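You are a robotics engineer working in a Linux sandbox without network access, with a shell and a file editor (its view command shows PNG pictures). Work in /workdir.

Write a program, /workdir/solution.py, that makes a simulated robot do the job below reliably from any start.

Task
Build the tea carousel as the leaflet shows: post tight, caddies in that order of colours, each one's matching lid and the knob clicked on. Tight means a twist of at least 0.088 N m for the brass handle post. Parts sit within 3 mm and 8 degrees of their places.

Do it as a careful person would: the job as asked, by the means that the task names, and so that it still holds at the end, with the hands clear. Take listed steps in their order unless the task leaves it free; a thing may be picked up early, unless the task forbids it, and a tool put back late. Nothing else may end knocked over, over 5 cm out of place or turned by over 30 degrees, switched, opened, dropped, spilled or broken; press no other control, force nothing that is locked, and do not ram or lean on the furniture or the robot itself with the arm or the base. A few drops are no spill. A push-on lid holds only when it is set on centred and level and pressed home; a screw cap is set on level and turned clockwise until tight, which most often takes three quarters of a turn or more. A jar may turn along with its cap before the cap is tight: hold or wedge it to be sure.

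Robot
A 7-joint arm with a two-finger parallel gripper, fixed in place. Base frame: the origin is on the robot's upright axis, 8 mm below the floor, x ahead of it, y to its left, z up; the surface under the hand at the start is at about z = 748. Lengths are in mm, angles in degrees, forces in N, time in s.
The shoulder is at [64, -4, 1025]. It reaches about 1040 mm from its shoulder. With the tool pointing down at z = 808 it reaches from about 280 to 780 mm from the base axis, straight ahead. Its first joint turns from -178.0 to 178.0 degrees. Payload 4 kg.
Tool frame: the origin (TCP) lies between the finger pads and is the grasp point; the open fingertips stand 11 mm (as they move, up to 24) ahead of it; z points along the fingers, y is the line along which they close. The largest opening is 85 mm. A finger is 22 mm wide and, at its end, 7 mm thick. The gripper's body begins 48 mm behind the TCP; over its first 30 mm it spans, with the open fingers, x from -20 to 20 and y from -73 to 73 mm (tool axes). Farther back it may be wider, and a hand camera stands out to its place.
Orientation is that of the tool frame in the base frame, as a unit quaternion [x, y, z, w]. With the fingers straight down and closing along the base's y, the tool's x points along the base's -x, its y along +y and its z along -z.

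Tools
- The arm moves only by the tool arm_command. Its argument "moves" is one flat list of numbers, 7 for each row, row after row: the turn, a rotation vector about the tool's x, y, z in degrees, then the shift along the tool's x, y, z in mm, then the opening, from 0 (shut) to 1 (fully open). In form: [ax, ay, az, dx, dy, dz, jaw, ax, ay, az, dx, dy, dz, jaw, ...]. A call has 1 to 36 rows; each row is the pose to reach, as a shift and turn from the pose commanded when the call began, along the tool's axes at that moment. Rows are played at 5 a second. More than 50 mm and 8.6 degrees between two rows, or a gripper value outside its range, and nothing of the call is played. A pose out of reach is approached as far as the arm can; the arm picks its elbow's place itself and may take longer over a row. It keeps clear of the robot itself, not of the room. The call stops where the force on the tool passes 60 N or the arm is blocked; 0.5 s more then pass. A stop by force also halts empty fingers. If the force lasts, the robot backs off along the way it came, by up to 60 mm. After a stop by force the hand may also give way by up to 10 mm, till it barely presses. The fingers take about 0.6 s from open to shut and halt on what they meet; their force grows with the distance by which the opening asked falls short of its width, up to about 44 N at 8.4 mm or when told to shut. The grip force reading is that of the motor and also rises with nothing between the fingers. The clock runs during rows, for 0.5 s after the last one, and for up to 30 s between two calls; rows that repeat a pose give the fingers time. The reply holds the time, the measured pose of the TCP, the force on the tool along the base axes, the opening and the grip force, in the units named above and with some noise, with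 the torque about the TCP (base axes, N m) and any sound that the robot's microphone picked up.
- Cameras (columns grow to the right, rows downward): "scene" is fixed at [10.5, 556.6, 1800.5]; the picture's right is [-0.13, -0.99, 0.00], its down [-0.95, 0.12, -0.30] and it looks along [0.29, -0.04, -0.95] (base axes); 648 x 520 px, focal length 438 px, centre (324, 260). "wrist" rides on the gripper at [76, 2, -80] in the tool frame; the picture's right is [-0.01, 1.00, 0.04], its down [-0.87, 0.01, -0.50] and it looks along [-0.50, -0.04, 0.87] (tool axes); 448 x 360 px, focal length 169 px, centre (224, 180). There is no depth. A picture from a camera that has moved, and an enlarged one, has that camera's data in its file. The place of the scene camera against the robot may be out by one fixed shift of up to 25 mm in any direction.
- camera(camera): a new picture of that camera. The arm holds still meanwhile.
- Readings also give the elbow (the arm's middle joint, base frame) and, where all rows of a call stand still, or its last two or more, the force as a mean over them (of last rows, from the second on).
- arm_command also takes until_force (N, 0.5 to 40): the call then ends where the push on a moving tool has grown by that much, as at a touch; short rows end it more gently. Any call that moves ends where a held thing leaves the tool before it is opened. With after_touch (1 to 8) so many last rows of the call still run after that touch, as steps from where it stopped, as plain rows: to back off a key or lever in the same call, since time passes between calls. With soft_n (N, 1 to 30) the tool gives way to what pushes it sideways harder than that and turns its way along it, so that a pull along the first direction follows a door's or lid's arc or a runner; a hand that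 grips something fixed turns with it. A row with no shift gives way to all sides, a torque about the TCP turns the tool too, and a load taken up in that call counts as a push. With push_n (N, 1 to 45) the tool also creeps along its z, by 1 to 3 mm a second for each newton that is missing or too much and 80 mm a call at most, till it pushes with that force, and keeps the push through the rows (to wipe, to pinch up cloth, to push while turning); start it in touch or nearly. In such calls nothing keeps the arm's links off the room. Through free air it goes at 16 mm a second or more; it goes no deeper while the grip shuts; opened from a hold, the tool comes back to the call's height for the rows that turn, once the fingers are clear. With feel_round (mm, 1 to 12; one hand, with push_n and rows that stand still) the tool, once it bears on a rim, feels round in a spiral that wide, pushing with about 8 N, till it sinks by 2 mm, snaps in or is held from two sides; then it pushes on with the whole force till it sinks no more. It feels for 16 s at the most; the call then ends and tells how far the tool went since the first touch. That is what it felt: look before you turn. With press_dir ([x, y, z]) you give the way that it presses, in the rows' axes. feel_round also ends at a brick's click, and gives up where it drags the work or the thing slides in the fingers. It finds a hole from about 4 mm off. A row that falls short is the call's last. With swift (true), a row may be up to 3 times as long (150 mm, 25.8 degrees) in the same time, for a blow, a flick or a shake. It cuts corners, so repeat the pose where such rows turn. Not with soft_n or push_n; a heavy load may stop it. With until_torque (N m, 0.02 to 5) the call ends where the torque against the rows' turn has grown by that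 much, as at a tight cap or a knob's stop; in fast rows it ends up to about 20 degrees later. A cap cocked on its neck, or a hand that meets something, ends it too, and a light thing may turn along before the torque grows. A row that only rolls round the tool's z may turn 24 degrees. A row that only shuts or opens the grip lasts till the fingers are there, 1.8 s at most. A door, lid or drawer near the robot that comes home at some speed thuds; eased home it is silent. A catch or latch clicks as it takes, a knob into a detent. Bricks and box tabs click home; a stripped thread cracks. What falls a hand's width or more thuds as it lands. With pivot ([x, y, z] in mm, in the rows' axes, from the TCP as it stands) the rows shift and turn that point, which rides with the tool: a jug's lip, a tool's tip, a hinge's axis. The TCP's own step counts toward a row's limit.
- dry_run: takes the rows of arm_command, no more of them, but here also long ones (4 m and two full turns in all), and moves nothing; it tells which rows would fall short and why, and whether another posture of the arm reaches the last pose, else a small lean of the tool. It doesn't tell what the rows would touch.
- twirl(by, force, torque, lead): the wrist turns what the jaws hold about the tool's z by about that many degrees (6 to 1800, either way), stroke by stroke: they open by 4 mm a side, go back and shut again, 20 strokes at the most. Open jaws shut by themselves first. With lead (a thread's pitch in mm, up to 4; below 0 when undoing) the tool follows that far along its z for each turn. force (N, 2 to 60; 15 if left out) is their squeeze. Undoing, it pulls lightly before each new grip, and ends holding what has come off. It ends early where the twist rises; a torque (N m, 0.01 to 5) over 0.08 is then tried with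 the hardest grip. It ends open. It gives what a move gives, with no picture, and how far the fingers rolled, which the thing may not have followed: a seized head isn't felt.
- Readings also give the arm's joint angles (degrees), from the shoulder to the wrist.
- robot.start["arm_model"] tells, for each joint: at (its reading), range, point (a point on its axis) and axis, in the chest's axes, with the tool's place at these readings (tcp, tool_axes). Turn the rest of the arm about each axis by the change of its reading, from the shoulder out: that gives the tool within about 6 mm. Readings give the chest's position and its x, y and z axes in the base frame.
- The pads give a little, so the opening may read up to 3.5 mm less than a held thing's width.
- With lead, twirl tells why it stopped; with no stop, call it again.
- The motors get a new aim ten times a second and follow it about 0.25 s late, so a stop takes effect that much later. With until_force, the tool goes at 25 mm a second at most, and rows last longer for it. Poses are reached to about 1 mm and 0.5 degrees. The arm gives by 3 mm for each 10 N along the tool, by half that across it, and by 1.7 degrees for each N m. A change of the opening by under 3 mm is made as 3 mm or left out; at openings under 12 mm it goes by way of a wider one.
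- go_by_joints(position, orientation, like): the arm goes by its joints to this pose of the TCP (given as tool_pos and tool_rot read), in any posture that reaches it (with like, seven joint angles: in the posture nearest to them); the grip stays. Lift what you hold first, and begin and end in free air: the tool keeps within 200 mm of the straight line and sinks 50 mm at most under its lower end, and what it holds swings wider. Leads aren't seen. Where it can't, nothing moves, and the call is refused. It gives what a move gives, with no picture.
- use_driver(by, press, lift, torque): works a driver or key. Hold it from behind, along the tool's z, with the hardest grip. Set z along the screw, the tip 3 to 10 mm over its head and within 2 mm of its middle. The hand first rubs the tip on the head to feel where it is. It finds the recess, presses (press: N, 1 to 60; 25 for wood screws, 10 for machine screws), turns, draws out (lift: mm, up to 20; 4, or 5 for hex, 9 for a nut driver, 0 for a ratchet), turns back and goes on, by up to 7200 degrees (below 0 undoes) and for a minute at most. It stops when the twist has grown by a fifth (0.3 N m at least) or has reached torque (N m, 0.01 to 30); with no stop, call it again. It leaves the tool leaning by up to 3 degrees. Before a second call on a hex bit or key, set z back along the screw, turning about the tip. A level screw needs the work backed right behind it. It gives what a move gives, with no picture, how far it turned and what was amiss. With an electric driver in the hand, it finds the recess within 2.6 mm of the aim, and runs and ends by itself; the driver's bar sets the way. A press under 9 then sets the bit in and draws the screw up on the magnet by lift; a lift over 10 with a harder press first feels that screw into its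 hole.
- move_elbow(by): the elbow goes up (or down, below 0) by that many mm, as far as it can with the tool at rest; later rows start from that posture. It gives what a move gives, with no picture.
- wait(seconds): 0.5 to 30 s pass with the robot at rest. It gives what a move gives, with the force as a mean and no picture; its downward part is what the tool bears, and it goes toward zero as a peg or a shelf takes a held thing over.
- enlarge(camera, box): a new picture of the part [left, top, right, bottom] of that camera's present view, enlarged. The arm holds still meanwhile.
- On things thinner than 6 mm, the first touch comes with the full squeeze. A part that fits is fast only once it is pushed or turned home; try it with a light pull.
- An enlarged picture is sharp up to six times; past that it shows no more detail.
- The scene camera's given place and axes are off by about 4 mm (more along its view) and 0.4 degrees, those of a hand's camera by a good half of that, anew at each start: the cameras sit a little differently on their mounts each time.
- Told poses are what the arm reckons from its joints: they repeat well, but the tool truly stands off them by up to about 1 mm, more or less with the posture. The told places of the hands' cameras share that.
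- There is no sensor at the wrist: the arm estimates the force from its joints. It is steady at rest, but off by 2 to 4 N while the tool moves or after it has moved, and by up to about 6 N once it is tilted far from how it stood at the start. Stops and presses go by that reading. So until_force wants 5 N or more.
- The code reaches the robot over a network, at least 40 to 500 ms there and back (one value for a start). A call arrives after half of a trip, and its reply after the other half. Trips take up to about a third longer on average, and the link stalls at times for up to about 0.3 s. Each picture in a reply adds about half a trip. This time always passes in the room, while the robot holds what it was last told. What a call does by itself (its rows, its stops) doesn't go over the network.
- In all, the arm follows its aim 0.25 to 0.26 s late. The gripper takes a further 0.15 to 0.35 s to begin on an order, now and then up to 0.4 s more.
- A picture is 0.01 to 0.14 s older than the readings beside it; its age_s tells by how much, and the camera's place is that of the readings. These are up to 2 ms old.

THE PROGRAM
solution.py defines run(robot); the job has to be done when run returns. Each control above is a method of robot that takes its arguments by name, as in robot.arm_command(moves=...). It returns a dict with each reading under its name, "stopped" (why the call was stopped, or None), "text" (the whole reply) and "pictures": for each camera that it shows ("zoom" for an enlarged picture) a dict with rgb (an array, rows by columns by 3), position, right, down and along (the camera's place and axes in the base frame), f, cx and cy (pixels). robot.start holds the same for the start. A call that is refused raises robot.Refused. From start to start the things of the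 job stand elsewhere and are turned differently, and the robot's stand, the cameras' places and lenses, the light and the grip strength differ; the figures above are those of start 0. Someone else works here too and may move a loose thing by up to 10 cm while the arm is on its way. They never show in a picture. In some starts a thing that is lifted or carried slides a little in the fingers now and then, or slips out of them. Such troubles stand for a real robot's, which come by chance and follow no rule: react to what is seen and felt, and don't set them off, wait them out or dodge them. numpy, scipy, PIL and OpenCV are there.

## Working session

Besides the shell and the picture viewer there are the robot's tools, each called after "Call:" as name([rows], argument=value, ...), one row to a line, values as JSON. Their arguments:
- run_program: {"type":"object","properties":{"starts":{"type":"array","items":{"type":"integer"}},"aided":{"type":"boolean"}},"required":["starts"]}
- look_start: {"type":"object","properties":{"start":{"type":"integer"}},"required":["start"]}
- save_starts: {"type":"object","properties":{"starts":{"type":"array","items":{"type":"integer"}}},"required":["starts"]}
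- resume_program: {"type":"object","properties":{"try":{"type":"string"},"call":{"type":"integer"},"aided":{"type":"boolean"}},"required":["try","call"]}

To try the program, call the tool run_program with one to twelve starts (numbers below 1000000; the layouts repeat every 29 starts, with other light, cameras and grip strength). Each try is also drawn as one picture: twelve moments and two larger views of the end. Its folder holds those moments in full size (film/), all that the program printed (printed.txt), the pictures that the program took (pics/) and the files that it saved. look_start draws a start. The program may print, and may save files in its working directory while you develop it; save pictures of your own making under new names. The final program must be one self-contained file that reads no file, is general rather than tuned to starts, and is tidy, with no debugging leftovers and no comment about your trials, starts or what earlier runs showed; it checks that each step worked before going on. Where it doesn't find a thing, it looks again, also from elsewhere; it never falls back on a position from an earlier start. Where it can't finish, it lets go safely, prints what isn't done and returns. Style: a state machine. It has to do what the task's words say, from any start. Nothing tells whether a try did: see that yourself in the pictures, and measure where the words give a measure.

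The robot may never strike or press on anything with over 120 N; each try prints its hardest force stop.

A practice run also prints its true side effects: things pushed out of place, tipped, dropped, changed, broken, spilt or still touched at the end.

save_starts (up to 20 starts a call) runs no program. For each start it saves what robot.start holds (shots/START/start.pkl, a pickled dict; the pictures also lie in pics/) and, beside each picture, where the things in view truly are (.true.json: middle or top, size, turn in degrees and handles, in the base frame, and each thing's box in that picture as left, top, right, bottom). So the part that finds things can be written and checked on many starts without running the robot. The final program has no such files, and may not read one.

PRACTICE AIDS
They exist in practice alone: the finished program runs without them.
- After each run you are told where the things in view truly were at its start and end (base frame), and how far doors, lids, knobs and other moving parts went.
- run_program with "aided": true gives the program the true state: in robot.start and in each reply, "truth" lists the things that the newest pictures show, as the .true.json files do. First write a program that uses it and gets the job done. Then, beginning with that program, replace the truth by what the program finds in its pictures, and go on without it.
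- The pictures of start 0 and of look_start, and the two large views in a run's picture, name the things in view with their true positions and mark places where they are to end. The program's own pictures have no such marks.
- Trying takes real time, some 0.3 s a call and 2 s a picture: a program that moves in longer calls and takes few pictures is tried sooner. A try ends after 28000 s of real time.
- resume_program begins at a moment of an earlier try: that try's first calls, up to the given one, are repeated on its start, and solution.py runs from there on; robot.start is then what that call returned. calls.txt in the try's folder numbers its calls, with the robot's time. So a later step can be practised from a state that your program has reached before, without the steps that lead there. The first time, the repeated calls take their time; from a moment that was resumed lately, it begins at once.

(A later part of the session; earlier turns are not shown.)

Call:
run_program(starts=[1043,1042,1041,1040,1039,1038,1037,1035,1034,1016])

```text
start 1043: the program ran to its end; ended at 1689 s after 661 calls; force stops 0; side effects: none; picture: runs/058_start1043/film.png
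truly, at the start (base frame, mm): marble carousel foot middle [200.0, 526.0, 790.0], turned -58.0 degrees; steel bearing middle [-129.0, 668.0, 752.0], turned -144.0 degrees; wooden turntable middle [44.0, 709.0, 770.0], turned 82.0 degrees; green tea caddy middle [304.0, 195.0, 773.0], turned 136.0 degrees; yellow tea caddy middle [259.0, 273.0, 778.0], turned 15.0 degrees; red tea caddy middle [351.0, 588.0, 778.0], turned 130.0 degrees; blue tea caddy middle [526.0, 429.0, 778.0], turned -119.0 degrees; white tea caddy middle [375.0, 422.0, 778.0], turned -67.0 degrees; black tea caddy middle [399.0, 510.0, 778.0], turned 79.0 degrees; brass handle post middle [5.0, 521.0, 760.0], turned -49.0 degrees; wooden knob middle [278.0, 636.0, 764.0], turned 0.0 degrees; green caddy lid middle [254.0, 401.0, 756.0], turned -154.0 degrees; yellow caddy lid middle [540.0, 323.0, 747.0], turned -110.0 degrees; red caddy lid middle [440.0, 468.0, 756.0], turned 129.0 degrees; blue caddy lid middle [135.0, 383.0, 756.0], turned -111.0 degrees; white caddy lid middle [423.0, 183.0, 747.0], turned -17.0 degrees
truly, at the end (base frame, mm): wooden turntable middle [197.0, 527.0, 797.0], turned -44.0 degrees; green tea caddy middle [154.0, 570.0, 813.0], turned -177.0 degrees; yellow tea caddy middle [138.0, 512.0, 813.0], turned 46.0 degrees; red tea caddy middle [181.0, 469.0, 813.0], turned 70.0 degrees; blue tea caddy middle [240.0, 486.0, 813.0], turned 91.0 degrees; white tea caddy middle [255.0, 544.0, 813.0], turned -6.0 degrees; black tea caddy middle [213.0, 586.0, 813.0], turned -144.0 degrees; brass handle post middle [198.0, 527.0, 859.0], turned -156.0 degrees; wooden knob middle [198.0, 527.0, 903.0], turned -51.0 degrees; green caddy lid middle [154.0, 570.0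, 840.0], turned -5.0 degrees; yellow caddy lid middle [138.0, 512.0, 840.0], turned -64.0 degrees; red caddy lid middle [181.0, 469.0, 840.0], turned -79.0 degrees; blue caddy lid middle [240.0, 486.0, 841.0], turned 84.0 degrees; white caddy lid middle [255.0, 544.0, 840.0], turned 25.0 degrees; black caddy lid middle [213.0, 586.0, 840.0], turned -177.0 degrees; tea carousel board middle [198.0, 528.0, 744.0], turned -42.0 degrees
Colours, clockwise from above: red, yellow, green, black, white, blue
The post took a twist of 0.32 N m.
Setback in PICK (white lid): the fingers did not get hold of the white lid
The carousel is built.

start 1042: the program ran to its end; ended at 6970 s after 1849 calls; force stops 0; side effects: none; picture: runs/058_start1042/film.png
truly, at the start (base frame, mm): marble carousel foot middle [344.0, 600.0, 787.0], turned -44.0 degrees; steel bearing middle [95.0, 710.0, 749.0], turned 53.0 degrees; wooden turntable middle [236.0, 796.0, 767.0], turned -122.0 degrees; blue tea caddy middle [583.0, 303.0, 765.0], turned -175.0 degrees; yellow tea caddy middle [481.0, 575.0, 774.0], turned -169.0 degrees; red tea caddy middle [512.0, 437.0, 774.0], turned -21.0 degrees; green tea caddy middle [414.0, 405.0, 774.0], turned -97.0 degrees; white tea caddy middle [500.0, 249.0, 765.0], turned 117.0 degrees; black tea caddy middle [370.0, 490.0, 774.0], turned 133.0 degrees; brass handle post middle [451.0, 674.0, 757.0], turned 76.0 degrees; wooden knob middle [414.0, 785.0, 752.0], turned 170.0 degrees; blue caddy lid middle [408.0, 316.0, 753.0], turned 52.0 degrees; yellow caddy lid middle [239.0, 492.0, 753.0], turned -113.0 degrees; red caddy lid middle [361.0, 431.0, 753.0], turned 33.0 degrees; green caddy lid middle [372.0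, 361.0, 753.0], turned 45.0 degrees; white caddy lid middle [503.0, 345.0, 753.0], turned 118.0 degrees
truly, at the end (base frame, mm): wooden turntable middle [343.0, 604.0, 793.0], turned 42.0 degrees; blue tea caddy middle [583.0, 303.0, 765.0], turned -175.0 degrees; yellow tea caddy middle [481.0, 576.0, 774.0], turned -169.0 degrees; red tea caddy middle [512.0, 438.0, 774.0], turned -21.0 degrees; green tea caddy middle [414.0, 406.0, 774.0], turned -97.0 degrees; white tea caddy middle [500.0, 249.0, 765.0], turned 117.0 degrees; black tea caddy middle [174.0, 633.0, 774.0], turned -121.0 degrees; brass handle post middle [343.0, 604.0, 853.0], turned 64.0 degrees; wooden knob middle [414.0, 785.0, 752.0], turned 170.0 degrees; blue caddy lid middle [408.0, 317.0, 753.0], turned 52.0 degrees; yellow caddy lid middle [238.0, 493.0, 753.0], turned -113.0 degrees; red caddy lid middle [361.0, 432.0, 753.0], turned 33.0 degrees; green caddy lid middle [372.0, 361.0, 753.0], turned 45.0 degrees; white caddy lid middle [503.0, 345.0, 753.0], turned 118.0 degrees; black caddy lid middle [624.0, 447.0, 753.0], turned -12.0 degrees
Colours, clockwise from above: red, yellow, blue, black, white, green
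Setback in LIFT (post): the post slid in the fingers
Setback in SCREW (post): the post took a twist of only 0.07 N m
The post took a twist of 0.58 N m.
Setback in PICK (knob): the knob is not where it was expected
Not done: knob, red caddy, yellow caddy, blue caddy, black caddy, white caddy, green caddy, red lid, yellow lid, blue lid, black lid, white lid, green lid

start 1041: the program ran to its end; ended at 2022 s after 856 calls; force stops 0; side effects: none; picture: runs/058_start1041/film.png
truly, at the start (base frame, mm): marble carousel foot middle [240.0, 656.0, 786.0], turned -63.0 degrees; steel bearing middle [-107.0, 760.0, 744.0], turned 83.0 degrees; wooden turntable middle [87.0, 824.0, 763.0], turned 131.0 degrees; red tea caddy middle [563.0, 420.0, 763.0], turned 106.0 degrees; yellow tea caddy middle [351.0, 487.0, 772.0], turned -177.0 degrees; green tea caddy middle [466.0, 387.0, 763.0], turned -171.0 degrees; blue tea caddy middle [252.0, 367.0, 772.0], turned -108.0 degrees; white tea caddy middle [442.0, 499.0, 772.0], turned 90.0 degrees; black tea caddy middle [422.0, 694.0, 754.0], turned -47.0 degrees; brass handle post middle [133.0, 571.0, 752.0], turned -89.0 degrees; wooden knob middle [-16.0, 651.0, 756.0], turned -50.0 degrees; red caddy lid middle [418.0, 320.0, 739.0], turned -67.0 degrees; yellow caddy lid middle [356.0, 234.0, 739.0], turned 132.0 degrees; green caddy lid middle [255.0, 461.0, 748.0], turned -37.0 degrees; blue caddy lid middle [412.0, 575.0, 748.0], turned 56.0 degrees; white caddy lid middle [300.0, 556.0, 748.0], turned 134.0 degrees
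truly, at the end (base frame, mm): wooden turntable middle [243.0, 661.0, 793.0], turned -118.0 degrees; red tea caddy middle [310.0, 663.0, 810.0], turned 88.0 degrees; yellow tea caddy middle [275.0, 719.0, 810.0], turned 14.0 degrees; green tea caddy middle [208.0, 717.0, 810.0], turned 53.0 degrees; blue tea caddy middle [176.0, 657.0, 810.0], turned -97.0 degrees; white tea caddy middle [212.0, 602.0, 810.0], turned -62.0 degrees; black tea caddy middle [278.0, 604.0, 810.0], turned 139.0 degrees; brass handle post middle [242.0, 660.0, 861.0], turned 130.0 degrees; wooden knob middle [242.0, 660.0, 910.0], turned 37.0 degrees; red caddy lid middle [310.0, 663.0, 840.0], turned -131.0 degrees; yellow caddy lid middle [275.0, 719.0, 840.0], turned 45.0 degrees; green caddy lid middle [208.0, 717.0, 840.0], turned 72.0 degrees; blue caddy lid middle [176.0, 657.0, 840.0], turned -131.0 degrees; white caddy lid middle [212.0, 602.0, 840.0], turned 139.0 degrees; black caddy lid middle [278.0, 604.0, 840.0], turned -38.0 degrees; tea carousel board middle [205.0, 630.0, 735.0], turned -49.0 degrees
Colours, clockwise from above: green, yellow, red, black, white, blue
The post took a twist of 0.62 N m.
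Setback in MOUNT (red lid): stopped in row 16: the held thing left the tool; the commanded pose is now the measured one
The carousel is built.

start 1040: the program ran to its end; ended at 1537 s after 730 calls; force stops 0; side effects: none; picture: runs/058_start1040/film.png
truly, at the start (base frame, mm): marble carousel foot middle [311.0, 664.0, 787.0], turned -59.0 degrees; steel bearing middle [-11.0, 787.0, 749.0], turned 65.0 degrees; wooden turntable middle [191.0, 819.0, 766.0], turned 8.0 degrees; blue tea caddy middle [457.0, 572.0, 774.0], turned -162.0 degrees; yellow tea caddy middle [519.0, 503.0, 774.0], turned -134.0 degrees; green tea caddy middle [568.0, 344.0, 765.0], turned -32.0 degrees; red tea caddy middle [502.0, 417.0, 774.0], turned 179.0 degrees; white tea caddy middle [438.0, 485.0, 774.0], turned 139.0 degrees; black tea caddy middle [407.0, 727.0, 774.0], turned 138.0 degrees; brass handle post middle [99.0, 606.0, 747.0], turned -129.0 degrees; wooden knob middle [151.0, 635.0, 760.0], turned -88.0 degrees; blue caddy lid middle [327.0, 441.0, 752.0], turned -83.0 degrees; yellow caddy lid middle [367.0, 317.0, 752.0], turned -116.0 degrees; green caddy lid middle [373.0, 482.0, 752.0], turned -144.0 degrees; red caddy lid middle [386.0, 406.0, 752.0], turned -65.0 degrees; white caddy lid middle [656.0, 426.0, 744.0], turned 19.0 degrees
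truly, at the end (base frame, mm): wooden turntable middle [300.0, 635.0, 794.0], turned -9.0 degrees; blue tea caddy middle [360.0, 625.0, 810.0], turned 37.0 degrees; yellow tea caddy middle [340.0, 682.0, 810.0], turned -2.0 degrees; green tea caddy middle [279.0, 693.0, 810.0], turned -168.0 degrees; red tea caddy middle [240.0, 646.0, 810.0], turned -122.0 degrees; white tea caddy middle [261.0, 589.0, 810.0], turned 154.0 degrees; black tea caddy middle [321.0, 578.0, 810.0], turned 155.0 degrees; brass handle post middle [300.0, 635.0, 856.0], turned 113.0 degrees; wooden knob middle [300.0, 635.0, 901.0], turned 68.0 degrees; blue caddy lid middle [360.0, 625.0, 837.0], turned 71.0 degrees; yellow caddy lid middle [340.0, 682.0, 837.0], turned -129.0 degrees; green caddy lid middle [280.0, 693.0, 838.0], turned 57.0 degrees; red caddy lid middle [240.0, 647.0, 838.0], turned 107.0 degrees; white caddy lid middle [261.0, 589.0, 837.0], turned -139.0 degrees; black caddy lid middle [320.0, 578.0, 838.0], turned -39.0 degrees; tea carousel board middle [304.0, 624.0, 740.0], turned -51.0 degrees
Colours, clockwise from above: green, yellow, blue, black, white, red
Setback in PICK (post): the fingers met something beside the post
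The post took a twist of 0.51 N m.
The carousel is built.

start 1039: the program ran to its end; ended at 1994 s after 788 calls; force stops 0; side effects: none; picture: runs/058_start1039/film.png
truly, at the start (base frame, mm): marble carousel foot middle [401.0, 643.0, 795.0], turned 106.0 degrees; steel bearing middle [68.0, 766.0, 759.0], turned 152.0 degrees; wooden turntable middle [221.0, 803.0, 776.0], turned -59.0 degrees; blue tea caddy middle [547.0, 516.0, 783.0], turned 66.0 degrees; yellow tea caddy middle [458.0, 200.0, 774.0], turned -20.0 degrees; green tea caddy middle [684.0, 356.0, 774.0], turned -26.0 degrees; red tea caddy middle [585.0, 265.0, 767.0], turned 35.0 degrees; white tea caddy middle [268.0, 459.0, 783.0], turned -149.0 degrees; black tea caddy middle [465.0, 438.0, 783.0], turned 146.0 degrees; brass handle post middle [129.0, 585.0, 762.0], turned -86.0 degrees; wooden knob middle [149.0, 641.0, 770.0], turned 118.0 degrees; blue caddy lid middle [218.0, 547.0, 762.0], turned -154.0 degrees; yellow caddy lid middle [392.0, 267.0, 759.0], turned -35.0 degrees; green caddy lid middle [388.0, 453.0, 762.0], turned 124.0 degrees; red caddy lid middle [497.0, 254.0, 760.0], turned 139.0 degrees; white caddy lid middle [504.0, 339.0, 762.0], turned -113.0 degrees
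truly, at the end (base frame, mm): wooden turntable middle [377.0, 600.0, 801.0], turned 50.0 degrees; blue tea caddy middle [434.0, 589.0, 816.0], turned 100.0 degrees; yellow tea caddy middle [415.0, 643.0, 816.0], turned 146.0 degrees; green tea caddy middle [358.0, 654.0, 816.0], turned -144.0 degrees; red tea caddy middle [320.0, 609.0, 816.0], turned -140.0 degrees; white tea caddy middle [340.0, 555.0, 816.0], turned 138.0 degrees; black tea caddy middle [397.0, 545.0, 816.0], turned 102.0 degrees; brass handle post middle [377.0, 600.0, 860.0], turned -156.0 degrees; wooden knob middle [377.0, 600.0, 902.0], turned 117.0 degrees; blue caddy lid middle [434.0, 589.0, 842.0], turned -27.0 degrees; yellow caddy lid middle [415.0, 643.0, 842.0], turned -41.0 degrees; green caddy lid middle [358.0, 654.0, 842.0], turned -51.0 degrees; red caddy lid middle [320.0, 609.0, 842.0], turned -125.0 degrees; white caddy lid middle [340.0, 555.0, 842.0], turned 135.0 degrees; black caddy lid middle [397.0, 545.0, 842.0], turned -58.0 degrees; tea carousel board middle [344.0, 588.0, 751.0], turned -51.0 degrees
Colours, clockwise from above: green, yellow, blue, black, white, red
The post took a twist of 0.41 N m.
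The carousel is built.

start 1038: the program ran to its end; ended at 1985 s after 797 calls; force stops 0; side effects: none; picture: runs/058_start1038/film.png
truly, at the start (base frame, mm): marble carousel foot middle [268.0, 579.0, 799.0], turned -44.0 degrees; steel bearing middle [-79.0, 772.0, 757.0], turned -172.0 degrees; wooden turntable middle [153.0, 785.0, 778.0], turned 179.0 degrees; green tea caddy middle [246.0, 382.0, 786.0], turned 80.0 degrees; yellow tea caddy middle [588.0, 359.0, 777.0], turned 108.0 degrees; blue tea caddy middle [366.0, 550.0, 786.0], turned 127.0 degrees; red tea caddy middle [404.0, 433.0, 786.0], turned 173.0 degrees; white tea caddy middle [342.0, 763.0, 778.0], turned 155.0 degrees; black tea caddy middle [465.0, 244.0, 777.0], turned 26.0 degrees; brass handle post middle [7.0, 647.0, 767.0], turned -72.0 degrees; wooden knob middle [66.0, 677.0, 772.0], turned 92.0 degrees; green caddy lid middle [114.0, 531.0, 764.0], turned 150.0 degrees; yellow caddy lid middle [403.0, 192.0, 755.0], turned 111.0 degrees; blue caddy lid middle [159.0, 448.0, 764.0], turned 34.0 degrees; red caddy lid middle [481.0, 539.0, 762.0], turned 37.0 degrees; white caddy lid middle [521.0, 426.0, 764.0], turned 110.0 degrees
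truly, at the end (base frame, mm): wooden turntable middle [269.0, 579.0, 805.0], turned -49.0 degrees; green tea caddy middle [308.0, 533.0, 821.0], turned -167.0 degrees; yellow tea caddy middle [329.0, 590.0, 821.0], turned 26.0 degrees; blue tea caddy middle [289.0, 636.0, 821.0], turned -104.0 degrees; red tea caddy middle [229.0, 625.0, 821.0], turned -177.0 degrees; white tea caddy middle [209.0, 568.0, 821.0], turned -73.0 degrees; black tea caddy middle [249.0, 522.0, 821.0], turned -58.0 degrees; brass handle post middle [269.0, 580.0, 867.0], turned -105.0 degrees; wooden knob middle [269.0, 580.0, 912.0], turned 150.0 degrees; green caddy lid middle [308.0, 533.0, 848.0], turned 12.0 degrees; yellow caddy lid middle [329.0, 590.0, 848.0], turned -11.0 degrees; blue caddy lid middle [289.0, 636.0, 848.0], turned -60.0 degrees; red caddy lid middle [229.0, 625.0, 848.0], turned 14.0 degrees; white caddy lid middle [209.0, 568.0, 848.0], turned 108.0 degrees; black caddy lid middle [249.0, 522.0, 848.0], turned 65.0 degrees; tea carousel board middle [246.0, 576.0, 752.0], turned -51.0 degrees
Colours, clockwise from above: blue, yellow, green, black, white, red
The post took a twist of 0.39 N m.
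The carousel is built.

start 1037: the program ran to its end; ended at 1623 s after 714 calls; force stops 0; side effects: none; picture: runs/058_start1037/film.png
truly, at the start (base frame, mm): marble carousel foot middle [255.0, 632.0, 790.0], turned -33.0 degrees; steel bearing middle [-87.0, 684.0, 753.0], turned -122.0 degrees; wooden turntable middle [92.0, 835.0, 770.0], turned -19.0 degrees; green tea caddy middle [385.0, 252.0, 774.0], turned 110.0 degrees; yellow tea caddy middle [473.0, 438.0, 778.0], turned -106.0 degrees; blue tea caddy middle [404.0, 592.0, 778.0], turned -149.0 degrees; red tea caddy middle [528.0, 510.0, 778.0], turned 164.0 degrees; white tea caddy middle [410.0, 403.0, 778.0], turned -145.0 degrees; black tea caddy middle [587.0, 421.0, 769.0], turned -68.0 degrees; brass handle post middle [4.0, 573.0, 756.0], turned -85.0 degrees; wooden knob middle [96.0, 563.0, 764.0], turned 15.0 degrees; green caddy lid middle [294.0, 524.0, 757.0], turned -161.0 degrees; yellow caddy lid middle [191.0, 475.0, 757.0], turned 73.0 degrees; blue caddy lid middle [369.0, 462.0, 757.0], turned -119.0 degrees; red caddy lid middle [540.0, 362.0, 748.0], turned 164.0 degrees; white caddy lid middle [183.0, 425.0, 753.0], turned 136.0 degrees
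truly, at the end (base frame, mm): wooden turntable middle [249.0, 636.0, 797.0], turned 47.0 degrees; green tea caddy middle [306.0, 623.0, 812.0], turned 4.0 degrees; yellow tea caddy middle [289.0, 679.0, 812.0], turned 87.0 degrees; blue tea caddy middle [232.0, 693.0, 812.0], turned -1.0 degrees; red tea caddy middle [191.0, 649.0, 812.0], turned -150.0 degrees; white tea caddy middle [209.0, 593.0, 812.0], turned -144.0 degrees; black tea caddy middle [266.0, 580.0, 812.0], turned 23.0 degrees; brass handle post middle [248.0, 637.0, 856.0], turned -155.0 degrees; wooden knob middle [248.0, 637.0, 900.0], turned -147.0 degrees; green caddy lid middle [306.0, 623.0, 838.0], turned -145.0 degrees; yellow caddy lid middle [289.0, 679.0, 838.0], turned 166.0 degrees; blue caddy lid middle [232.0, 693.0, 838.0], turned -42.0 degrees; red caddy lid middle [191.0, 649.0, 838.0], turned 18.0 degrees; white caddy lid middle [209.0, 593.0, 838.0], turned -70.0 degrees; black caddy lid middle [266.0, 580.0, 838.0], turned -84.0 degrees; tea carousel board middle [223.0, 610.0, 745.0], turned -40.0 degrees
Colours, clockwise from above: blue, yellow, green, black, white, red
The post took a twist of 0.22 N m.
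The carousel is built.

start 1035: the program ran to its end; ended at 1809 s after 841 calls; force stops 0; side effects: none; picture: runs/058_start1035/film.png
truly, at the start (base frame, mm): marble carousel foot middle [612.0, 375.0, 785.0], turned 29.0 degrees; steel bearing middle [395.0, 613.0, 743.0], turned -23.0 degrees; wooden turntable middle [536.0, 565.0, 763.0], turned -34.0 degrees; green tea caddy middle [537.0, -31.0, 763.0], turned -93.0 degrees; yellow tea caddy middle [650.0, 141.0, 771.0], turned -167.0 degrees; red tea caddy middle [487.0, 207.0, 771.0], turned 144.0 degrees; blue tea caddy middle [427.0, 141.0, 771.0], turned 7.0 degrees; white tea caddy middle [695.0, 234.0, 771.0], turned -146.0 degrees; black tea caddy middle [688.0, 73.0, 771.0], turned -125.0 degrees; brass handle post middle [425.0, 443.0, 752.0], turned -88.0 degrees; wooden knob middle [357.0, 554.0, 756.0], turned 44.0 degrees; green caddy lid middle [550.0, 266.0, 747.0], turned -101.0 degrees; yellow caddy lid middle [620.0, -13.0, 739.0], turned -14.0 degrees; red caddy lid middle [379.0, 314.0, 747.0], turned -162.0 degrees; blue caddy lid middle [447.0, 14.0, 745.0], turned 0.0 degrees; white caddy lid middle [420.0, 204.0, 747.0], turned 172.0 degrees
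truly, at the end (base frame, mm): wooden turntable middle [615.0, 375.0, 793.0], turned -172.0 degrees; green tea caddy middle [656.0, 322.0, 810.0], turned -91.0 degrees; yellow tea caddy middle [681.0, 383.0, 810.0], turned 57.0 degrees; red tea caddy middle [641.0, 436.0, 810.0], turned -49.0 degrees; blue tea caddy middle [574.0, 427.0, 810.0], turned 12.0 degrees; white tea caddy middle [550.0, 365.0, 810.0], turned -142.0 degrees; black tea caddy middle [590.0, 313.0, 810.0], turned -168.0 degrees; brass handle post middle [615.0, 375.0, 860.0], turned 151.0 degrees; wooden knob middle [615.0, 375.0, 909.0], turned 177.0 degrees; green caddy lid middle [656.0, 322.0, 840.0], turned 0.0 degrees; yellow caddy lid middle [681.0, 383.0, 840.0], turned 60.0 degrees; red caddy lid middle [641.0, 436.0, 840.0], turned -107.0 degrees; blue caddy lid middle [574.0, 427.0, 840.0], turned 170.0 degrees; white caddy lid middle [550.0, 365.0, 840.0], turned 153.0 degrees; black caddy lid middle [590.0, 313.0, 840.0], turned 29.0 degrees; tea carousel board middle [534.0, 356.0, 735.0], turned -85.0 degrees
Colours, clockwise from above: red, yellow, green, black, white, blue
Setback in LIFT (bearing): the bearing slipped out of the fingers
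The post took a twist of 0.46 N m.
Setback in MOUNT (blue lid): stopped in row 14: the held thing left the tool; the commanded pose is now the measured one
The carousel is built.

start 1034: the program ran to its end; ended at 1400 s after 618 calls; force stops 0; side effects: none; picture: runs/058_start1034/film.png
truly, at the start (base frame, mm): marble carousel foot middle [369.0, 500.0, 796.0], turned 39.0 degrees; steel bearing middle [39.0, 644.0, 758.0], turned -18.0 degrees; wooden turntable middle [253.0, 636.0, 775.0], turned -53.0 degrees; blue tea caddy middle [537.0, 133.0, 774.0], turned -27.0 degrees; yellow tea caddy middle [613.0, 205.0, 774.0], turned 8.0 degrees; red tea caddy middle [665.0, 292.0, 774.0], turned -126.0 degrees; green tea caddy middle [495.0, 429.0, 783.0], turned 110.0 degrees; white tea caddy middle [412.0, 353.0, 783.0], turned -130.0 degrees; black tea caddy middle [130.0, 410.0, 774.0], turned 90.0 degrees; brass handle post middle [242.0, 439.0, 765.0], turned 35.0 degrees; wooden knob middle [254.0, 318.0, 769.0], turned 124.0 degrees; blue caddy lid middle [359.0, 210.0, 761.0], turned -19.0 degrees; yellow caddy lid middle [498.0, 247.0, 761.0], turned -25.0 degrees; red caddy lid middle [556.0, 313.0, 761.0], turned -37.0 degrees; green caddy lid middle [335.0, 318.0, 761.0], turned 151.0 degrees; white caddy lid middle [462.0, 81.0, 752.0], turned -19.0 degrees
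truly, at the end (base frame, mm): marble carousel foot middle [370.0, 502.0, 796.0], turned -46.0 degrees; wooden turntable middle [370.0, 502.0, 803.0], turned -2.0 degrees; blue tea caddy middle [399.0, 449.0, 818.0], turned 79.0 degrees; yellow tea caddy middle [431.0, 501.0, 818.0], turned -9.0 degrees; red tea caddy middle [402.0, 554.0, 818.0], turned -38.0 degrees; green tea caddy middle [341.0, 556.0, 818.0], turned -84.0 degrees; white tea caddy middle [310.0, 503.0, 818.0], turned 63.0 degrees; black tea caddy middle [339.0, 451.0, 818.0], turned 106.0 degrees; brass handle post middle [370.0, 502.0, 864.0], turned 122.0 degrees; wooden knob middle [370.0, 502.0, 909.0], turned -163.0 degrees; blue caddy lid middle [399.0, 449.0, 845.0], turned 24.0 degrees; yellow caddy lid middle [431.0, 501.0, 847.0], turned -102.0 degrees; red caddy lid middle [402.0, 554.0, 845.0], turned -40.0 degrees; green caddy lid middle [341.0, 556.0, 845.0], turned 133.0 degrees; white caddy lid middle [310.0, 503.0, 845.0], turned -140.0 degrees; black caddy lid middle [339.0, 451.0, 845.0], turned 168.0 degrees
Colours, clockwise from above: red, yellow, blue, black, white, green
The post took a twist of 0.31 N m.
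The carousel is built.

start 1016: the program ran to its end; ended at 1701 s after 679 calls; force stops 0; side effects: none; picture: runs/058_start1016/film.png
truly, at the start (base frame, mm): marble carousel foot middle [558.0, 206.0, 803.0], turned -87.0 degrees; steel bearing middle [432.0, 581.0, 753.0], turned 100.0 degrees; wooden turntable middle [623.0, 419.0, 780.0], turned -55.0 degrees; red tea caddy middle [675.0, -31.0, 789.0], turned -8.0 degrees; yellow tea caddy middle [625.0, -189.0, 780.0], turned -97.0 degrees; green tea caddy middle [672.0, 200.0, 789.0], turned 96.0 degrees; blue tea caddy middle [394.0, -58.0, 789.0], turned -80.0 degrees; white tea caddy middle [714.0, -96.0, 785.0], turned 84.0 degrees; black tea caddy middle [671.0, 76.0, 789.0], turned -119.0 degrees; brass handle post middle [386.0, 459.0, 767.0], turned 68.0 degrees; wooden knob middle [416.0, 280.0, 774.0], turned 87.0 degrees; red caddy lid middle [424.0, -206.0, 757.0], turned -88.0 degrees; yellow caddy lid middle [512.0, 71.0, 765.0], turned -170.0 degrees; green caddy lid middle [412.0, -131.0, 765.0], turned 72.0 degrees; blue caddy lid middle [416.0, 155.0, 765.0], turned -61.0 degrees; white caddy lid middle [426.0, 62.0, 765.0], turned 148.0 degrees
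truly, at the end (base frame, mm): wooden turntable middle [563.0, 207.0, 810.0], turned -157.0 degrees; red tea caddy middle [557.0, 142.0, 827.0], turned 151.0 degrees; yellow tea caddy middle [617.0, 168.0, 827.0], turned -177.0 degrees; green tea caddy middle [623.0, 234.0, 827.0], turned -28.0 degrees; blue tea caddy middle [571.0, 272.0, 827.0], turned -55.0 degrees; white tea caddy middle [511.0, 246.0, 827.0], turned 114.0 degrees; black tea caddy middle [504.0, 181.0, 827.0], turned 160.0 degrees; brass handle post middle [563.0, 207.0, 876.0], turned -68.0 degrees; wooden knob middle [563.0, 207.0, 925.0], turned 132.0 degrees; red caddy lid middle [557.0, 142.0, 856.0], turned -140.0 degrees; yellow caddy lid middle [617.0, 168.0, 856.0], turned -116.0 degrees; green caddy lid middle [623.0, 234.0, 856.0], turned 22.0 degrees; blue caddy lid middle [571.0, 272.0, 856.0], turned 54.0 degrees; white caddy lid middle [511.0, 246.0, 856.0], turned 128.0 degrees; black caddy lid middle [504.0, 181.0, 856.0], turned 102.0 degrees; tea carousel board middle [547.0, 189.0, 753.0], turned -91.0 degrees
Colours, clockwise from above: green, yellow, red, black, white, blue
The post took a twist of 0.50 N m.
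The carousel is built.
```

```bash
cd /workdir && export OMP_NUM_THREADS=1; cat tmp/endcheck.py; cat tmp/at.py; cat tmp/pm.py; ls runs/058_start1042/pics | wc -l; awk '{print $4}' runs/058_start1042/calls.txt | sort | uniq -c; grep -n " camera" runs/058_start1042/calls.txt
```

```text
"""leaflet's FROM ABOVE panel (scene tiles) beside the last wrist view of the carousel"""
import sys,glob,os,json,numpy as np,importlib.util
from PIL import Image, ImageDraw
spec=importlib.util.spec_from_file_location('S','tmp/final_a.py'); S=importlib.util.module_from_spec(spec); sys.modules['S']=S; spec.loader.exec_module(S)
def pic(f):
    j=json.load(open(f[:-4]+'.json')); j['rgb']=np.array(Image.open(f).convert('RGB')); return j
runs=sys.argv[1:]; m=Image.new('RGB',(1560,300*((len(runs)+1)//2)))
for k,r in enumerate(runs):
    fs=sorted(glob.glob(f'runs/{r}/pics/*.png'),key=lambda f:int(os.path.basename(f).split('_')[0]))
    i=[n for n,f in enumerate(fs) if f.endswith('scene.png') and not f.endswith('000_scene.png')][0]
    big=S.stitch(pic(fs[i]),[pic(f) for f in fs[i+1:i+10]],3)['rgb']
    import cv2
    g=np.uint8(np.clip(big,0,255)); hsv=cv2.cvtColor(g,cv2.COLOR_RGB2HSV)
    v=S.View.of(dict(pic(fs[i]),rgb=big,f=pic(fs[i])['f']*3,cx=pic(fs[i])['cx']*3,cy=pic(fs[i])['cy']*3))
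    mid=v.ground(v.centre,740); L=S.Leaflet.find(v,mid,S.azimuth(mid-[60,0,0]))
    px=v.project(L.hull()); lo,hi=px.min(0),px.max(0)
    a=Image.fromarray(g).crop((*lo.astype(int),*hi.astype(int))); a.thumbnail((410,300),Image.LANCZOS)
    wide=[f for f in fs if f.endswith('zoom.png') and json.load(open(f[:-4]+'.json'))['f']<330 and json.load(open(f[:-4]+'.json'))['position'][2]<1500]
    last=[f for f in fs if f.endswith('zoom.png')][-14:]
    b=Image.open(min(last[::-1],key=lambda f:round(json.load(open(f[:-4]+'.json'))['f']/250))).convert('RGB'); b.thumbnail((370,300),Image.LANCZOS)
    x,y=(k%2)*780,(k//2)*300; m.paste(a,(x,y)); m.paste(b,(x+410,y)); ImageDraw.Draw(m).text((x+3,y+3),r,fill=(255,0,0))
    print(r,open(f'runs/{r}/printed.txt').readline().strip())
m.save('tmp/a.png')
import sys,glob,os,json,numpy as np
from PIL import Image, ImageDraw
run=sys.argv[1]; P=np.array([float(v) for v in sys.argv[2].split(',')]); cols=6
fs=[]
for f in glob.glob(f'runs/{run}/pics/*_zoom.png'):
    j=json.load(open(f[:-4]+'.json')); n=int(os.path.basename(f).split('_')[0])
    if j['position'][2]>1500: continue
    d=P-j['position']; z=d@j['along']; u=d@j['right']/z*j['f']+j['cx']; v=d@j['down']/z*j['f']+j['cy']
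    w,h=Image.open(f).size
    if z>0 and abs(u-w/2)<w*.25 and abs(v-h/2)<h*.3: fs.append((n,f))
fs.sort(); fs=fs[:36]
W=1500//cols; H=int(W*0.8)
m=Image.new('RGB',(W*cols,H*max(1,(len(fs)+cols-1)//cols)))
for k,(n,f) in enumerate(fs):
    i=Image.open(f).convert('RGB'); i.thumbnail((W,H),Image.LANCZOS); ImageDraw.Draw(i).text((3,3),str(n),fill=(255,255,0))
    m.paste(i,((k%cols)*W,(k//cols)*H))
m.save('tmp/a.png'); print([n for n,f in fs])
import sys,glob,os
from PIL import Image, ImageDraw
run=sys.argv[1]; a,b=int(sys.argv[2]),int(sys.argv[3]); cols=int(sys.argv[4]) if len(sys.argv)>4 else 6
import json
fs=[]
for n in range(a,b+1):
    f=f'runs/{run}/pics/{n:03d}_zoom.png'
    if os.path.exists(f):
        j=json.load(open(f[:-4]+'.json'))
        if j['position'][2]<1500: fs.append((n,f))
W=1500//cols; H=int(W*0.8)
m=Image.new('RGB',(W*cols,H*((len(fs)+cols-1)//cols)))
for k,(n,f) in enumerate(fs):
    i=Image.open(f).convert('RGB'); i.thumbnail((W,H),Image.LANCZOS); ImageDraw.Draw(i).text((3,3),str(n),fill=(255,255,0))
    m.paste(i,((k%cols)*W,(k//cols)*H))
m.save('tmp/a.png'); print(len(fs),m.size)
1674
   1014 arm_command
      9 camera
    826 enlarge
1:1 0.1 s camera
4:4 6.4 s camera
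85:85 350.0 s camera
118:118 498.2 s camera
390:390 1469.0 s camera
878:878 3212.4 s camera
1104:1104 4020.1 s camera
1134:1134 4144.6 s camera
1485:1485 5519.0 s camera
```

View /workdir/runs/058_start1042/film.png

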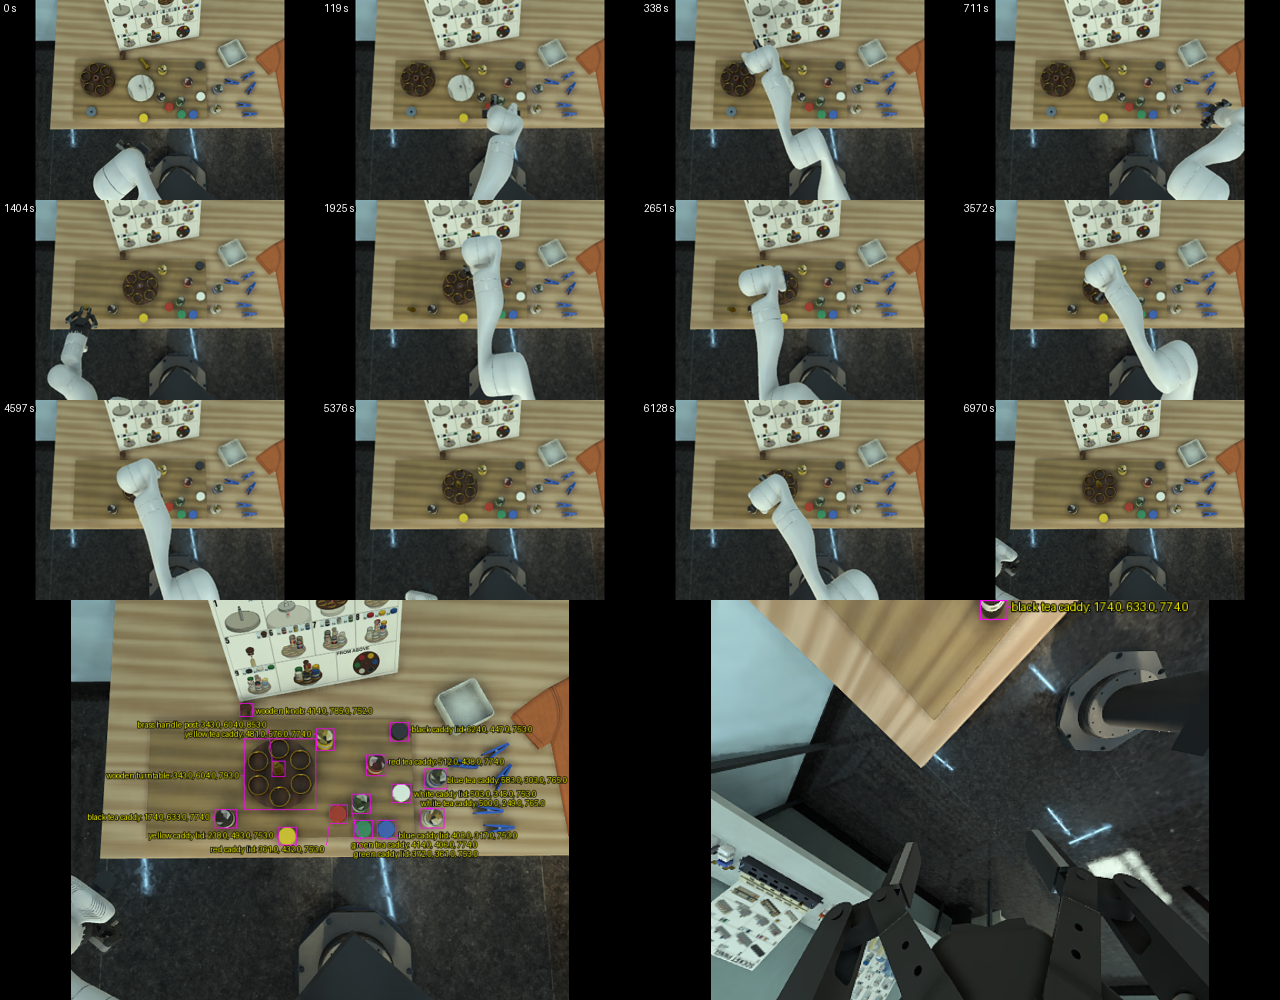

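```bash
cd /workdir && export OMP_NUM_THREADS=1 && python3 tmp/at.py 058_start1042 414,785,752
```

```text
[70, 73, 76, 89, 106, 121, 124, 143, 157, 167, 200, 208, 290, 292, 296, 300, 447, 458, 477, 486, 815, 817, 819, 821, 823, 950, 959, 981, 988, 1180, 1182, 1194, 1209, 1216, 1236, 1242]
```

View /workdir/tmp/a.png

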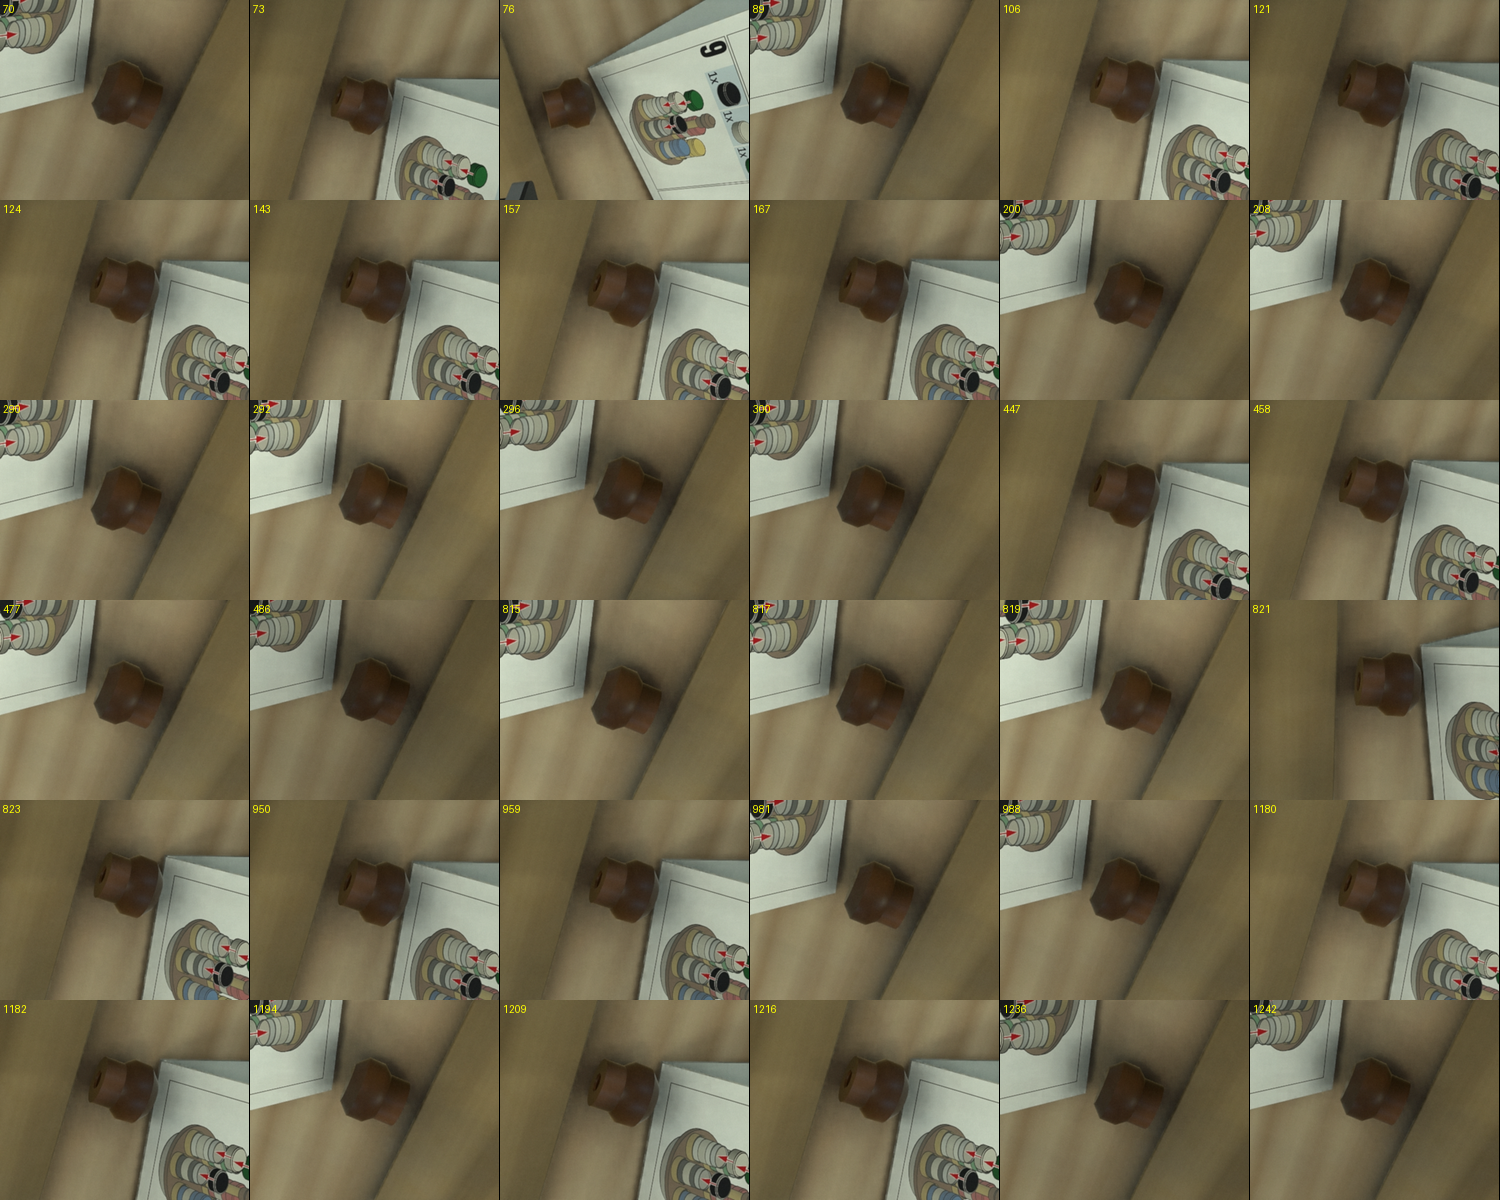

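```bash
cd /workdir; cat src/c_shapes.py
```

```text
# ---------------------------------------------------------------- shapes of the parts and of the hand

class Lathe:
    """A turned shape, given by its section: corners (radius, height), anticlockwise."""

    CELL, RIM = 0.25, 12.0

    def __init__(self, *section, skin=(), faint=()):
        self.section = np.array(section, float)
        self.skin = skin    # the sides of the section that show the part's own colour
        self.faint = faint  # the corners that make no clear edge in a picture
        self.radius, self.height = self.section.max(0)
        size = (np.array([self.height + 2 * self.RIM, self.radius + self.RIM]) / self.CELL).astype(int)
        solid = np.zeros(size, np.uint8)
        cv2.fillPoly(solid, [np.round((self.section + [0, self.RIM]) / self.CELL).astype(np.int32)], 1)
        depth = np.maximum(ndimage.distance_transform_edt(solid) - 1, 0)
        self.field = (ndimage.distance_transform_edt(1 - solid) - depth) * self.CELL

    def distance(self, points):
        """The distance of points from the surface, below 0 inside."""
        r, h = np.hypot(points[..., 0], points[..., 1]), points[..., 2]
        near_r = np.minimum(r, self.radius + self.RIM - 1)
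        near_h = np.clip(h, 1 - self.RIM, self.height + self.RIM - 1)
        cell = ((near_h + self.RIM) / self.CELL + 0.5).astype(int), (near_r / self.CELL + 0.5).astype(int)
        return self.field[cell] + np.hypot(r - near_r, h - near_h)

    def sides(self):
        return zip(self.section, np.roll(self.section, -1, 0))

    def outline(self, eye, spacing):
        """Points and tangents of the creases and of the silhouette as seen from eye."""
        points, tangents = [], []
        for index, ((r, h), (r2, h2)) in enumerate(self.sides()):
            if r > 0 and index not in self.faint:
                angles = np.linspace(0, 360, int(max(12, 2 * np.pi * r / spacing)), endpoint=False)
                points.append(compass(angles) * r + UP * h)
                tangents.append(compass(angles + 90))
            if h2 - h > 2 and r > 0:
                cosine = (r + (r - r2) / (h2 - h) * (h - eye[2])) / max(np.hypot(*eye[:2]), 1e-6)
                if abs(cosine) < 1:
                    steps = np.linspace(0.12, 0.88, int(max(2, (h2 - h) / spacing)))[:, None]
                    for out in compass(azimuth(eye) + np.degrees(np.arccos(cosine)) * np.array([1, -1])):
                        run = out * (r2 - r) + UP * (h2 - h)
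                        points.append(out * r + UP * h + steps * run)
                        tangents.append(np.tile(unit(run), (len(steps), 1)))
        return np.vstack(points), np.vstack(tangents)

    def surface(self, sides):
        """Points spread over these sides of the section, and the normals there."""
        points, normals = [], []
        out = compass(np.arange(0.0, 360.0, 12.0))
        for index, (a, b) in enumerate(self.sides()):
            if index in sides:
                along = unit(b - a)
                for t in np.linspace(0.2, 0.8, int(np.clip(length(b - a) / 4, 2, 6))):
                    r, h = a + (b - a) * t
                    points.append(out * r + UP * h)
                    normals.append(out * along[1] - UP * along[0])
        return np.vstack(points), np.vstack(normals)


# The kit's proportions. Its size is measured at each start.
SHAPES = {
    "foot": Lathe((0, 0), (70, 0), (70, 15.2), (67, 18), (5.4, 18), (5.15, 73), (3.7, 73.5), (4, 84.5), (3, 86),
                  (0, 86), skin=(3,), faint=(6, 7)),
    "bearing": Lathe((5.7, 0), (26, 0), (26, 8), (6.95, 8), (5.7, 6.8), skin=(0, 2)),
    "turntable": Lathe((5.4, 0), (92, 0), (92, 8), (15, 8), (15, 44), (5.7, 44), skin=(2,)),
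    "ring": Lathe((22.6, 8), (25.7, 8), (25.7, 22), (23.8, 22), (22.6, 20.6), faint=(0, 1)),
    "post": Lathe((5.3, 0), (14, 0), (14, 15), (12, 15), (9, 23), (9, 70), (4, 70), (4, 79), (3, 80), (0, 80),
                  (0, 14.5), (4.3, 14.5), (4.3, 1.1), skin=(1, 4), faint=(4,)),
    "knob": Lathe((5, 0), (13, 0), (13, 10.5), (17, 16), (17, 25), (11, 31), (0, 31), (0, 11), (5, 11),
                  skin=(1, 3, 4, 5)),
    "caddy": Lathe((0, 0), (22, 0), (22.2, 23.7), (22.2, 40), (22, 50), (20.5, 50), (20.5, 60), (19.5, 60),
                   (19.5, 54), (0, 54), skin=(0, 1, 3), faint=(8,)),
    "lid": Lathe((21, 0), (23, 0), (23, 13.5), (21, 15.5), (0, 15.5), (0, 11), (21, 11), skin=(1, 3, 5)),
    "tin": Lathe((0, 0), (22, 0), (22.2, 23.7), (22.2, 40), (22, 50), (23, 50), (23, 63.5), (21, 65.5), (0, 65.5),
                 skin=(0, 1, 3, 5, 7), faint=(4,)),  # a caddy with its lid clicked on
}
SHAPES["plate"] = SHAPES["turntable"]  # the turntable without its rings
RING_CIRCLE = 62.0

# Colours of faces turned up, as shares of the marble's white; LIGHTS is what other faces keep of them.
PAINTS = {"red": (0.86, 0.35, 0.37), "yellow": (1.10, 0.97, 0.39), "green": (0.33, 0.69, 0.47),
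          "blue": (0.31, 0.50, 0.87), "white": (1.10, 1.12, 1.14), "black": (0.30, 0.31, 0.33)}
SIDE_PAINTS = {"red": (0.78, 0.29, 0.24), "yellow": (0.98, 0.78, 0.24), "green": (0.35, 0.53, 0.33),
               "blue": (0.33, 0.42, 0.68), "white": (1.00, 1.00, 0.96), "black": (0.29, 0.26, 0.20)}
MATERIALS = {"foot": (1.0, 1.0, 1.0), "bearing": (0.60, 0.73, 0.84), "turntable": (0.39, 0.30, 0.25),
             "post": (0.63, 0.55, 0.20), "knob": (0.39, 0.30, 0.25)}
LIGHTS = np.array([(1.15, 1.15, 1.15), (0.95, 0.95, 0.95), (0.75, 0.75, 0.75), (0.82, 0.77, 0.72), (0.65, 0.57, 0.50),
                   (0.55, 0.53, 0.50)])


@dataclass(eq=False)
class Part:
    """One part of the kit. Its frame has its origin in the middle of its underside and z along its axis."""
    kind: str
    pose: Pose
    size: float
    colour: str = ""
    quality: float = 0.0  # how well a picture bears out this pose, from 0 to 1
    outline_seen: float = 0.0  # the length of the edges on which that rests
    shade: tuple = None  # its colour as that picture shows it

    @property
    def name(self):
        return f"{self.colour} {self.kind}".strip()

    @property
    def shape(self):
        return SHAPES[self.kind]

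    @property
    def axis(self):
        return self.pose.R[:, 2]

    @property
    def tilt(self):
        return angle_between(self.axis, UP)

    @property
    def radius(self):
        return self.shape.radius * self.size

    @property
    def height(self):
        return self.shape.height * self.size

    @property
    def extent(self):
        return float(np.hypot(self.radius, self.height / 2))

    @property
    def middle(self):
        return self.on_axis(self.shape.height / 2)

    @property
    def top(self):
        return self.on_axis(self.shape.height)

    @property
    def lowest(self):
        r, h = self.shape.section.T * self.size
        return float(self.pose.p[2] + np.min(h * self.axis[2] - r * np.hypot(*self.axis[:2])))

    def on_axis(self, height):
        return self.pose.p + self.axis * height * self.size

    def hull(self):
        """Points spread over the part's outside."""
        circles = [origin + compass(np.arange(0.0, 360.0, 20.0 if r < 40 else 6.0)) * r + UP * h
                   for shape, origin in self.pieces() for r, h in shape.section if r > 0]
        return self.pose.outward(np.vstack(circles) * self.size)

    def at(self, pose):
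        return replace(self, pose=pose)

    def flipped(self):
        return self.at(self.pose.turned(across(self.axis)[0] * 180, self.middle))

    def resting(self, axis, place):
        """The part with this axis, its middle over place and its lowest point at place's height."""
        part = self.at(Pose(np.zeros(3), turn(swing(self.axis, axis)) @ self.pose.R))
        return part.at(part.pose.shifted(place - flat(part.middle) - UP * part.lowest))

    def pieces(self):
        """The turned shapes that make up the part, each with its origin in the part's unscaled frame."""
        yield self.shape, np.zeros(3)
        if self.kind == "turntable":
            for out in compass(np.arange(6) * 60.0):
                yield SHAPES["ring"], out * RING_CIRCLE

    def distance(self, points):
        own = self.pose.inward(points) / self.size
        return np.min([shape.distance(own - origin) for shape, origin in self.pieces()], 0) * self.size

    def hides(self, points, eye):
        """Which points lie behind this part as seen from eye."""
        ways = unit(eye - points)
        nearest = np.sum((self.middle - points) * ways, 1)
        miss = np.linalg.norm(points + ways * np.maximum(nearest, 0)[:, None] - self.middle, axis=1)
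        hidden = np.zeros(len(points), bool)
        live = np.flatnonzero(miss < self.extent + 1)
        gone = np.maximum(nearest - self.extent, 0.8)
        for step in range(40):
            if not len(live):
                break
            gap = self.distance(points[live] + ways[live] * gone[live, None])
            hidden[live[gap < -0.3]] = True
            gone[live] += np.maximum(gap + 0.6, 0.6 + 0.15 * step)
            live = live[(gap >= -0.3) & (gone[live] < nearest[live] + self.extent)]
        return hidden

    def outline(self, view, others=(), spacing=2.0):
        """Points and tangents of the edges that this view shows."""
        eye = self.pose.inward(view.pose.p) / self.size
        found = [(origin, *shape.outline(eye - origin, spacing)) for shape, origin in self.pieces()]
        points = self.pose.outward(np.vstack([origin + p for origin, p, _ in found]) * self.size)
        tangents = np.vstack([t for _, _, t in found]) @ self.pose.R.T
        seen = np.abs(np.sum(unit(points - view.pose.p) * tangents, 1)) < 0.97
        seen[seen] = view.shows(points[seen], (self, *others))
        return points[seen], tangents[seen]

    def skin(self, view, others=(), sides=None):
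        """Points of the coloured surface that this view shows."""
        points, normals = self.shape.surface(sides or self.shape.skin)
        points, normals = self.pose.outward(points * self.size), normals @ self.pose.R.T
        points = points[np.sum(unit(view.pose.p - points) * normals, 1) > 0.12]
        return points[view.shows(points, (self, *others))]


def fingertip(opening):
    """How far the fingertips stand ahead of the TCP; they swing on 57 mm links."""
    return float(np.sqrt(57.15 ** 2 - (opening / 2 - 5.8) ** 2) - 32.8)


def hand_boxes(opening):
    """The hand as boxes (low corner, high corner) in the tool frame; the first two are the pads."""
    y, tip = opening / 2, fingertip(opening)
    finger = [((-11, y, tip - 38), (11, y + 7, tip)),
              ((-8, y + 7, tip - 42), (8, y + 13, tip - 7)),
              ((-15, y + 1, tip - 55), (15, y + 15, tip - 38)),
              ((-18, y + 1, -70), (18, y + 32, tip - 46)),
              ((-18, 0, -97), (18, min(74, y + 58), -58))]
    boxes = []
    for low, high in finger:
        boxes += [(low, high), ((low[0], -high[1], low[2]), (high[0], -low[1], high[2]))]
    boxes += [((-20, -y - 10, -100), (20, y + 10, -49)),
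              ((-38, -38, -310), (38, 38, -100)),
              ((-62, -20, -122), (-30, 20, -85)),
              ((64, -15, -120), (102, 15, -82)),
              ((35, -52, -172), (82, 52, -140))]
    return np.array(boxes, float)


@dataclass
class HandShadow:
    """The fingers as something that hides points from the wrist camera."""
    pose: Pose
    opening: float
    margin: float

    def hides(self, points, eye):
        boxes = hand_boxes(self.opening)[:11]
        start = self.pose.inward(eye)
        ways = (self.pose.inward(points) - start)[:, None] + 1e-9
        a, b = (boxes[:, 0] - self.margin - start) / ways, (boxes[:, 1] + self.margin - start) / ways
        enter, leave = np.minimum(a, b).max(2), np.maximum(a, b).min(2)
        return np.any((enter < leave) & (enter < 1) & (leave > 0), 1)
```

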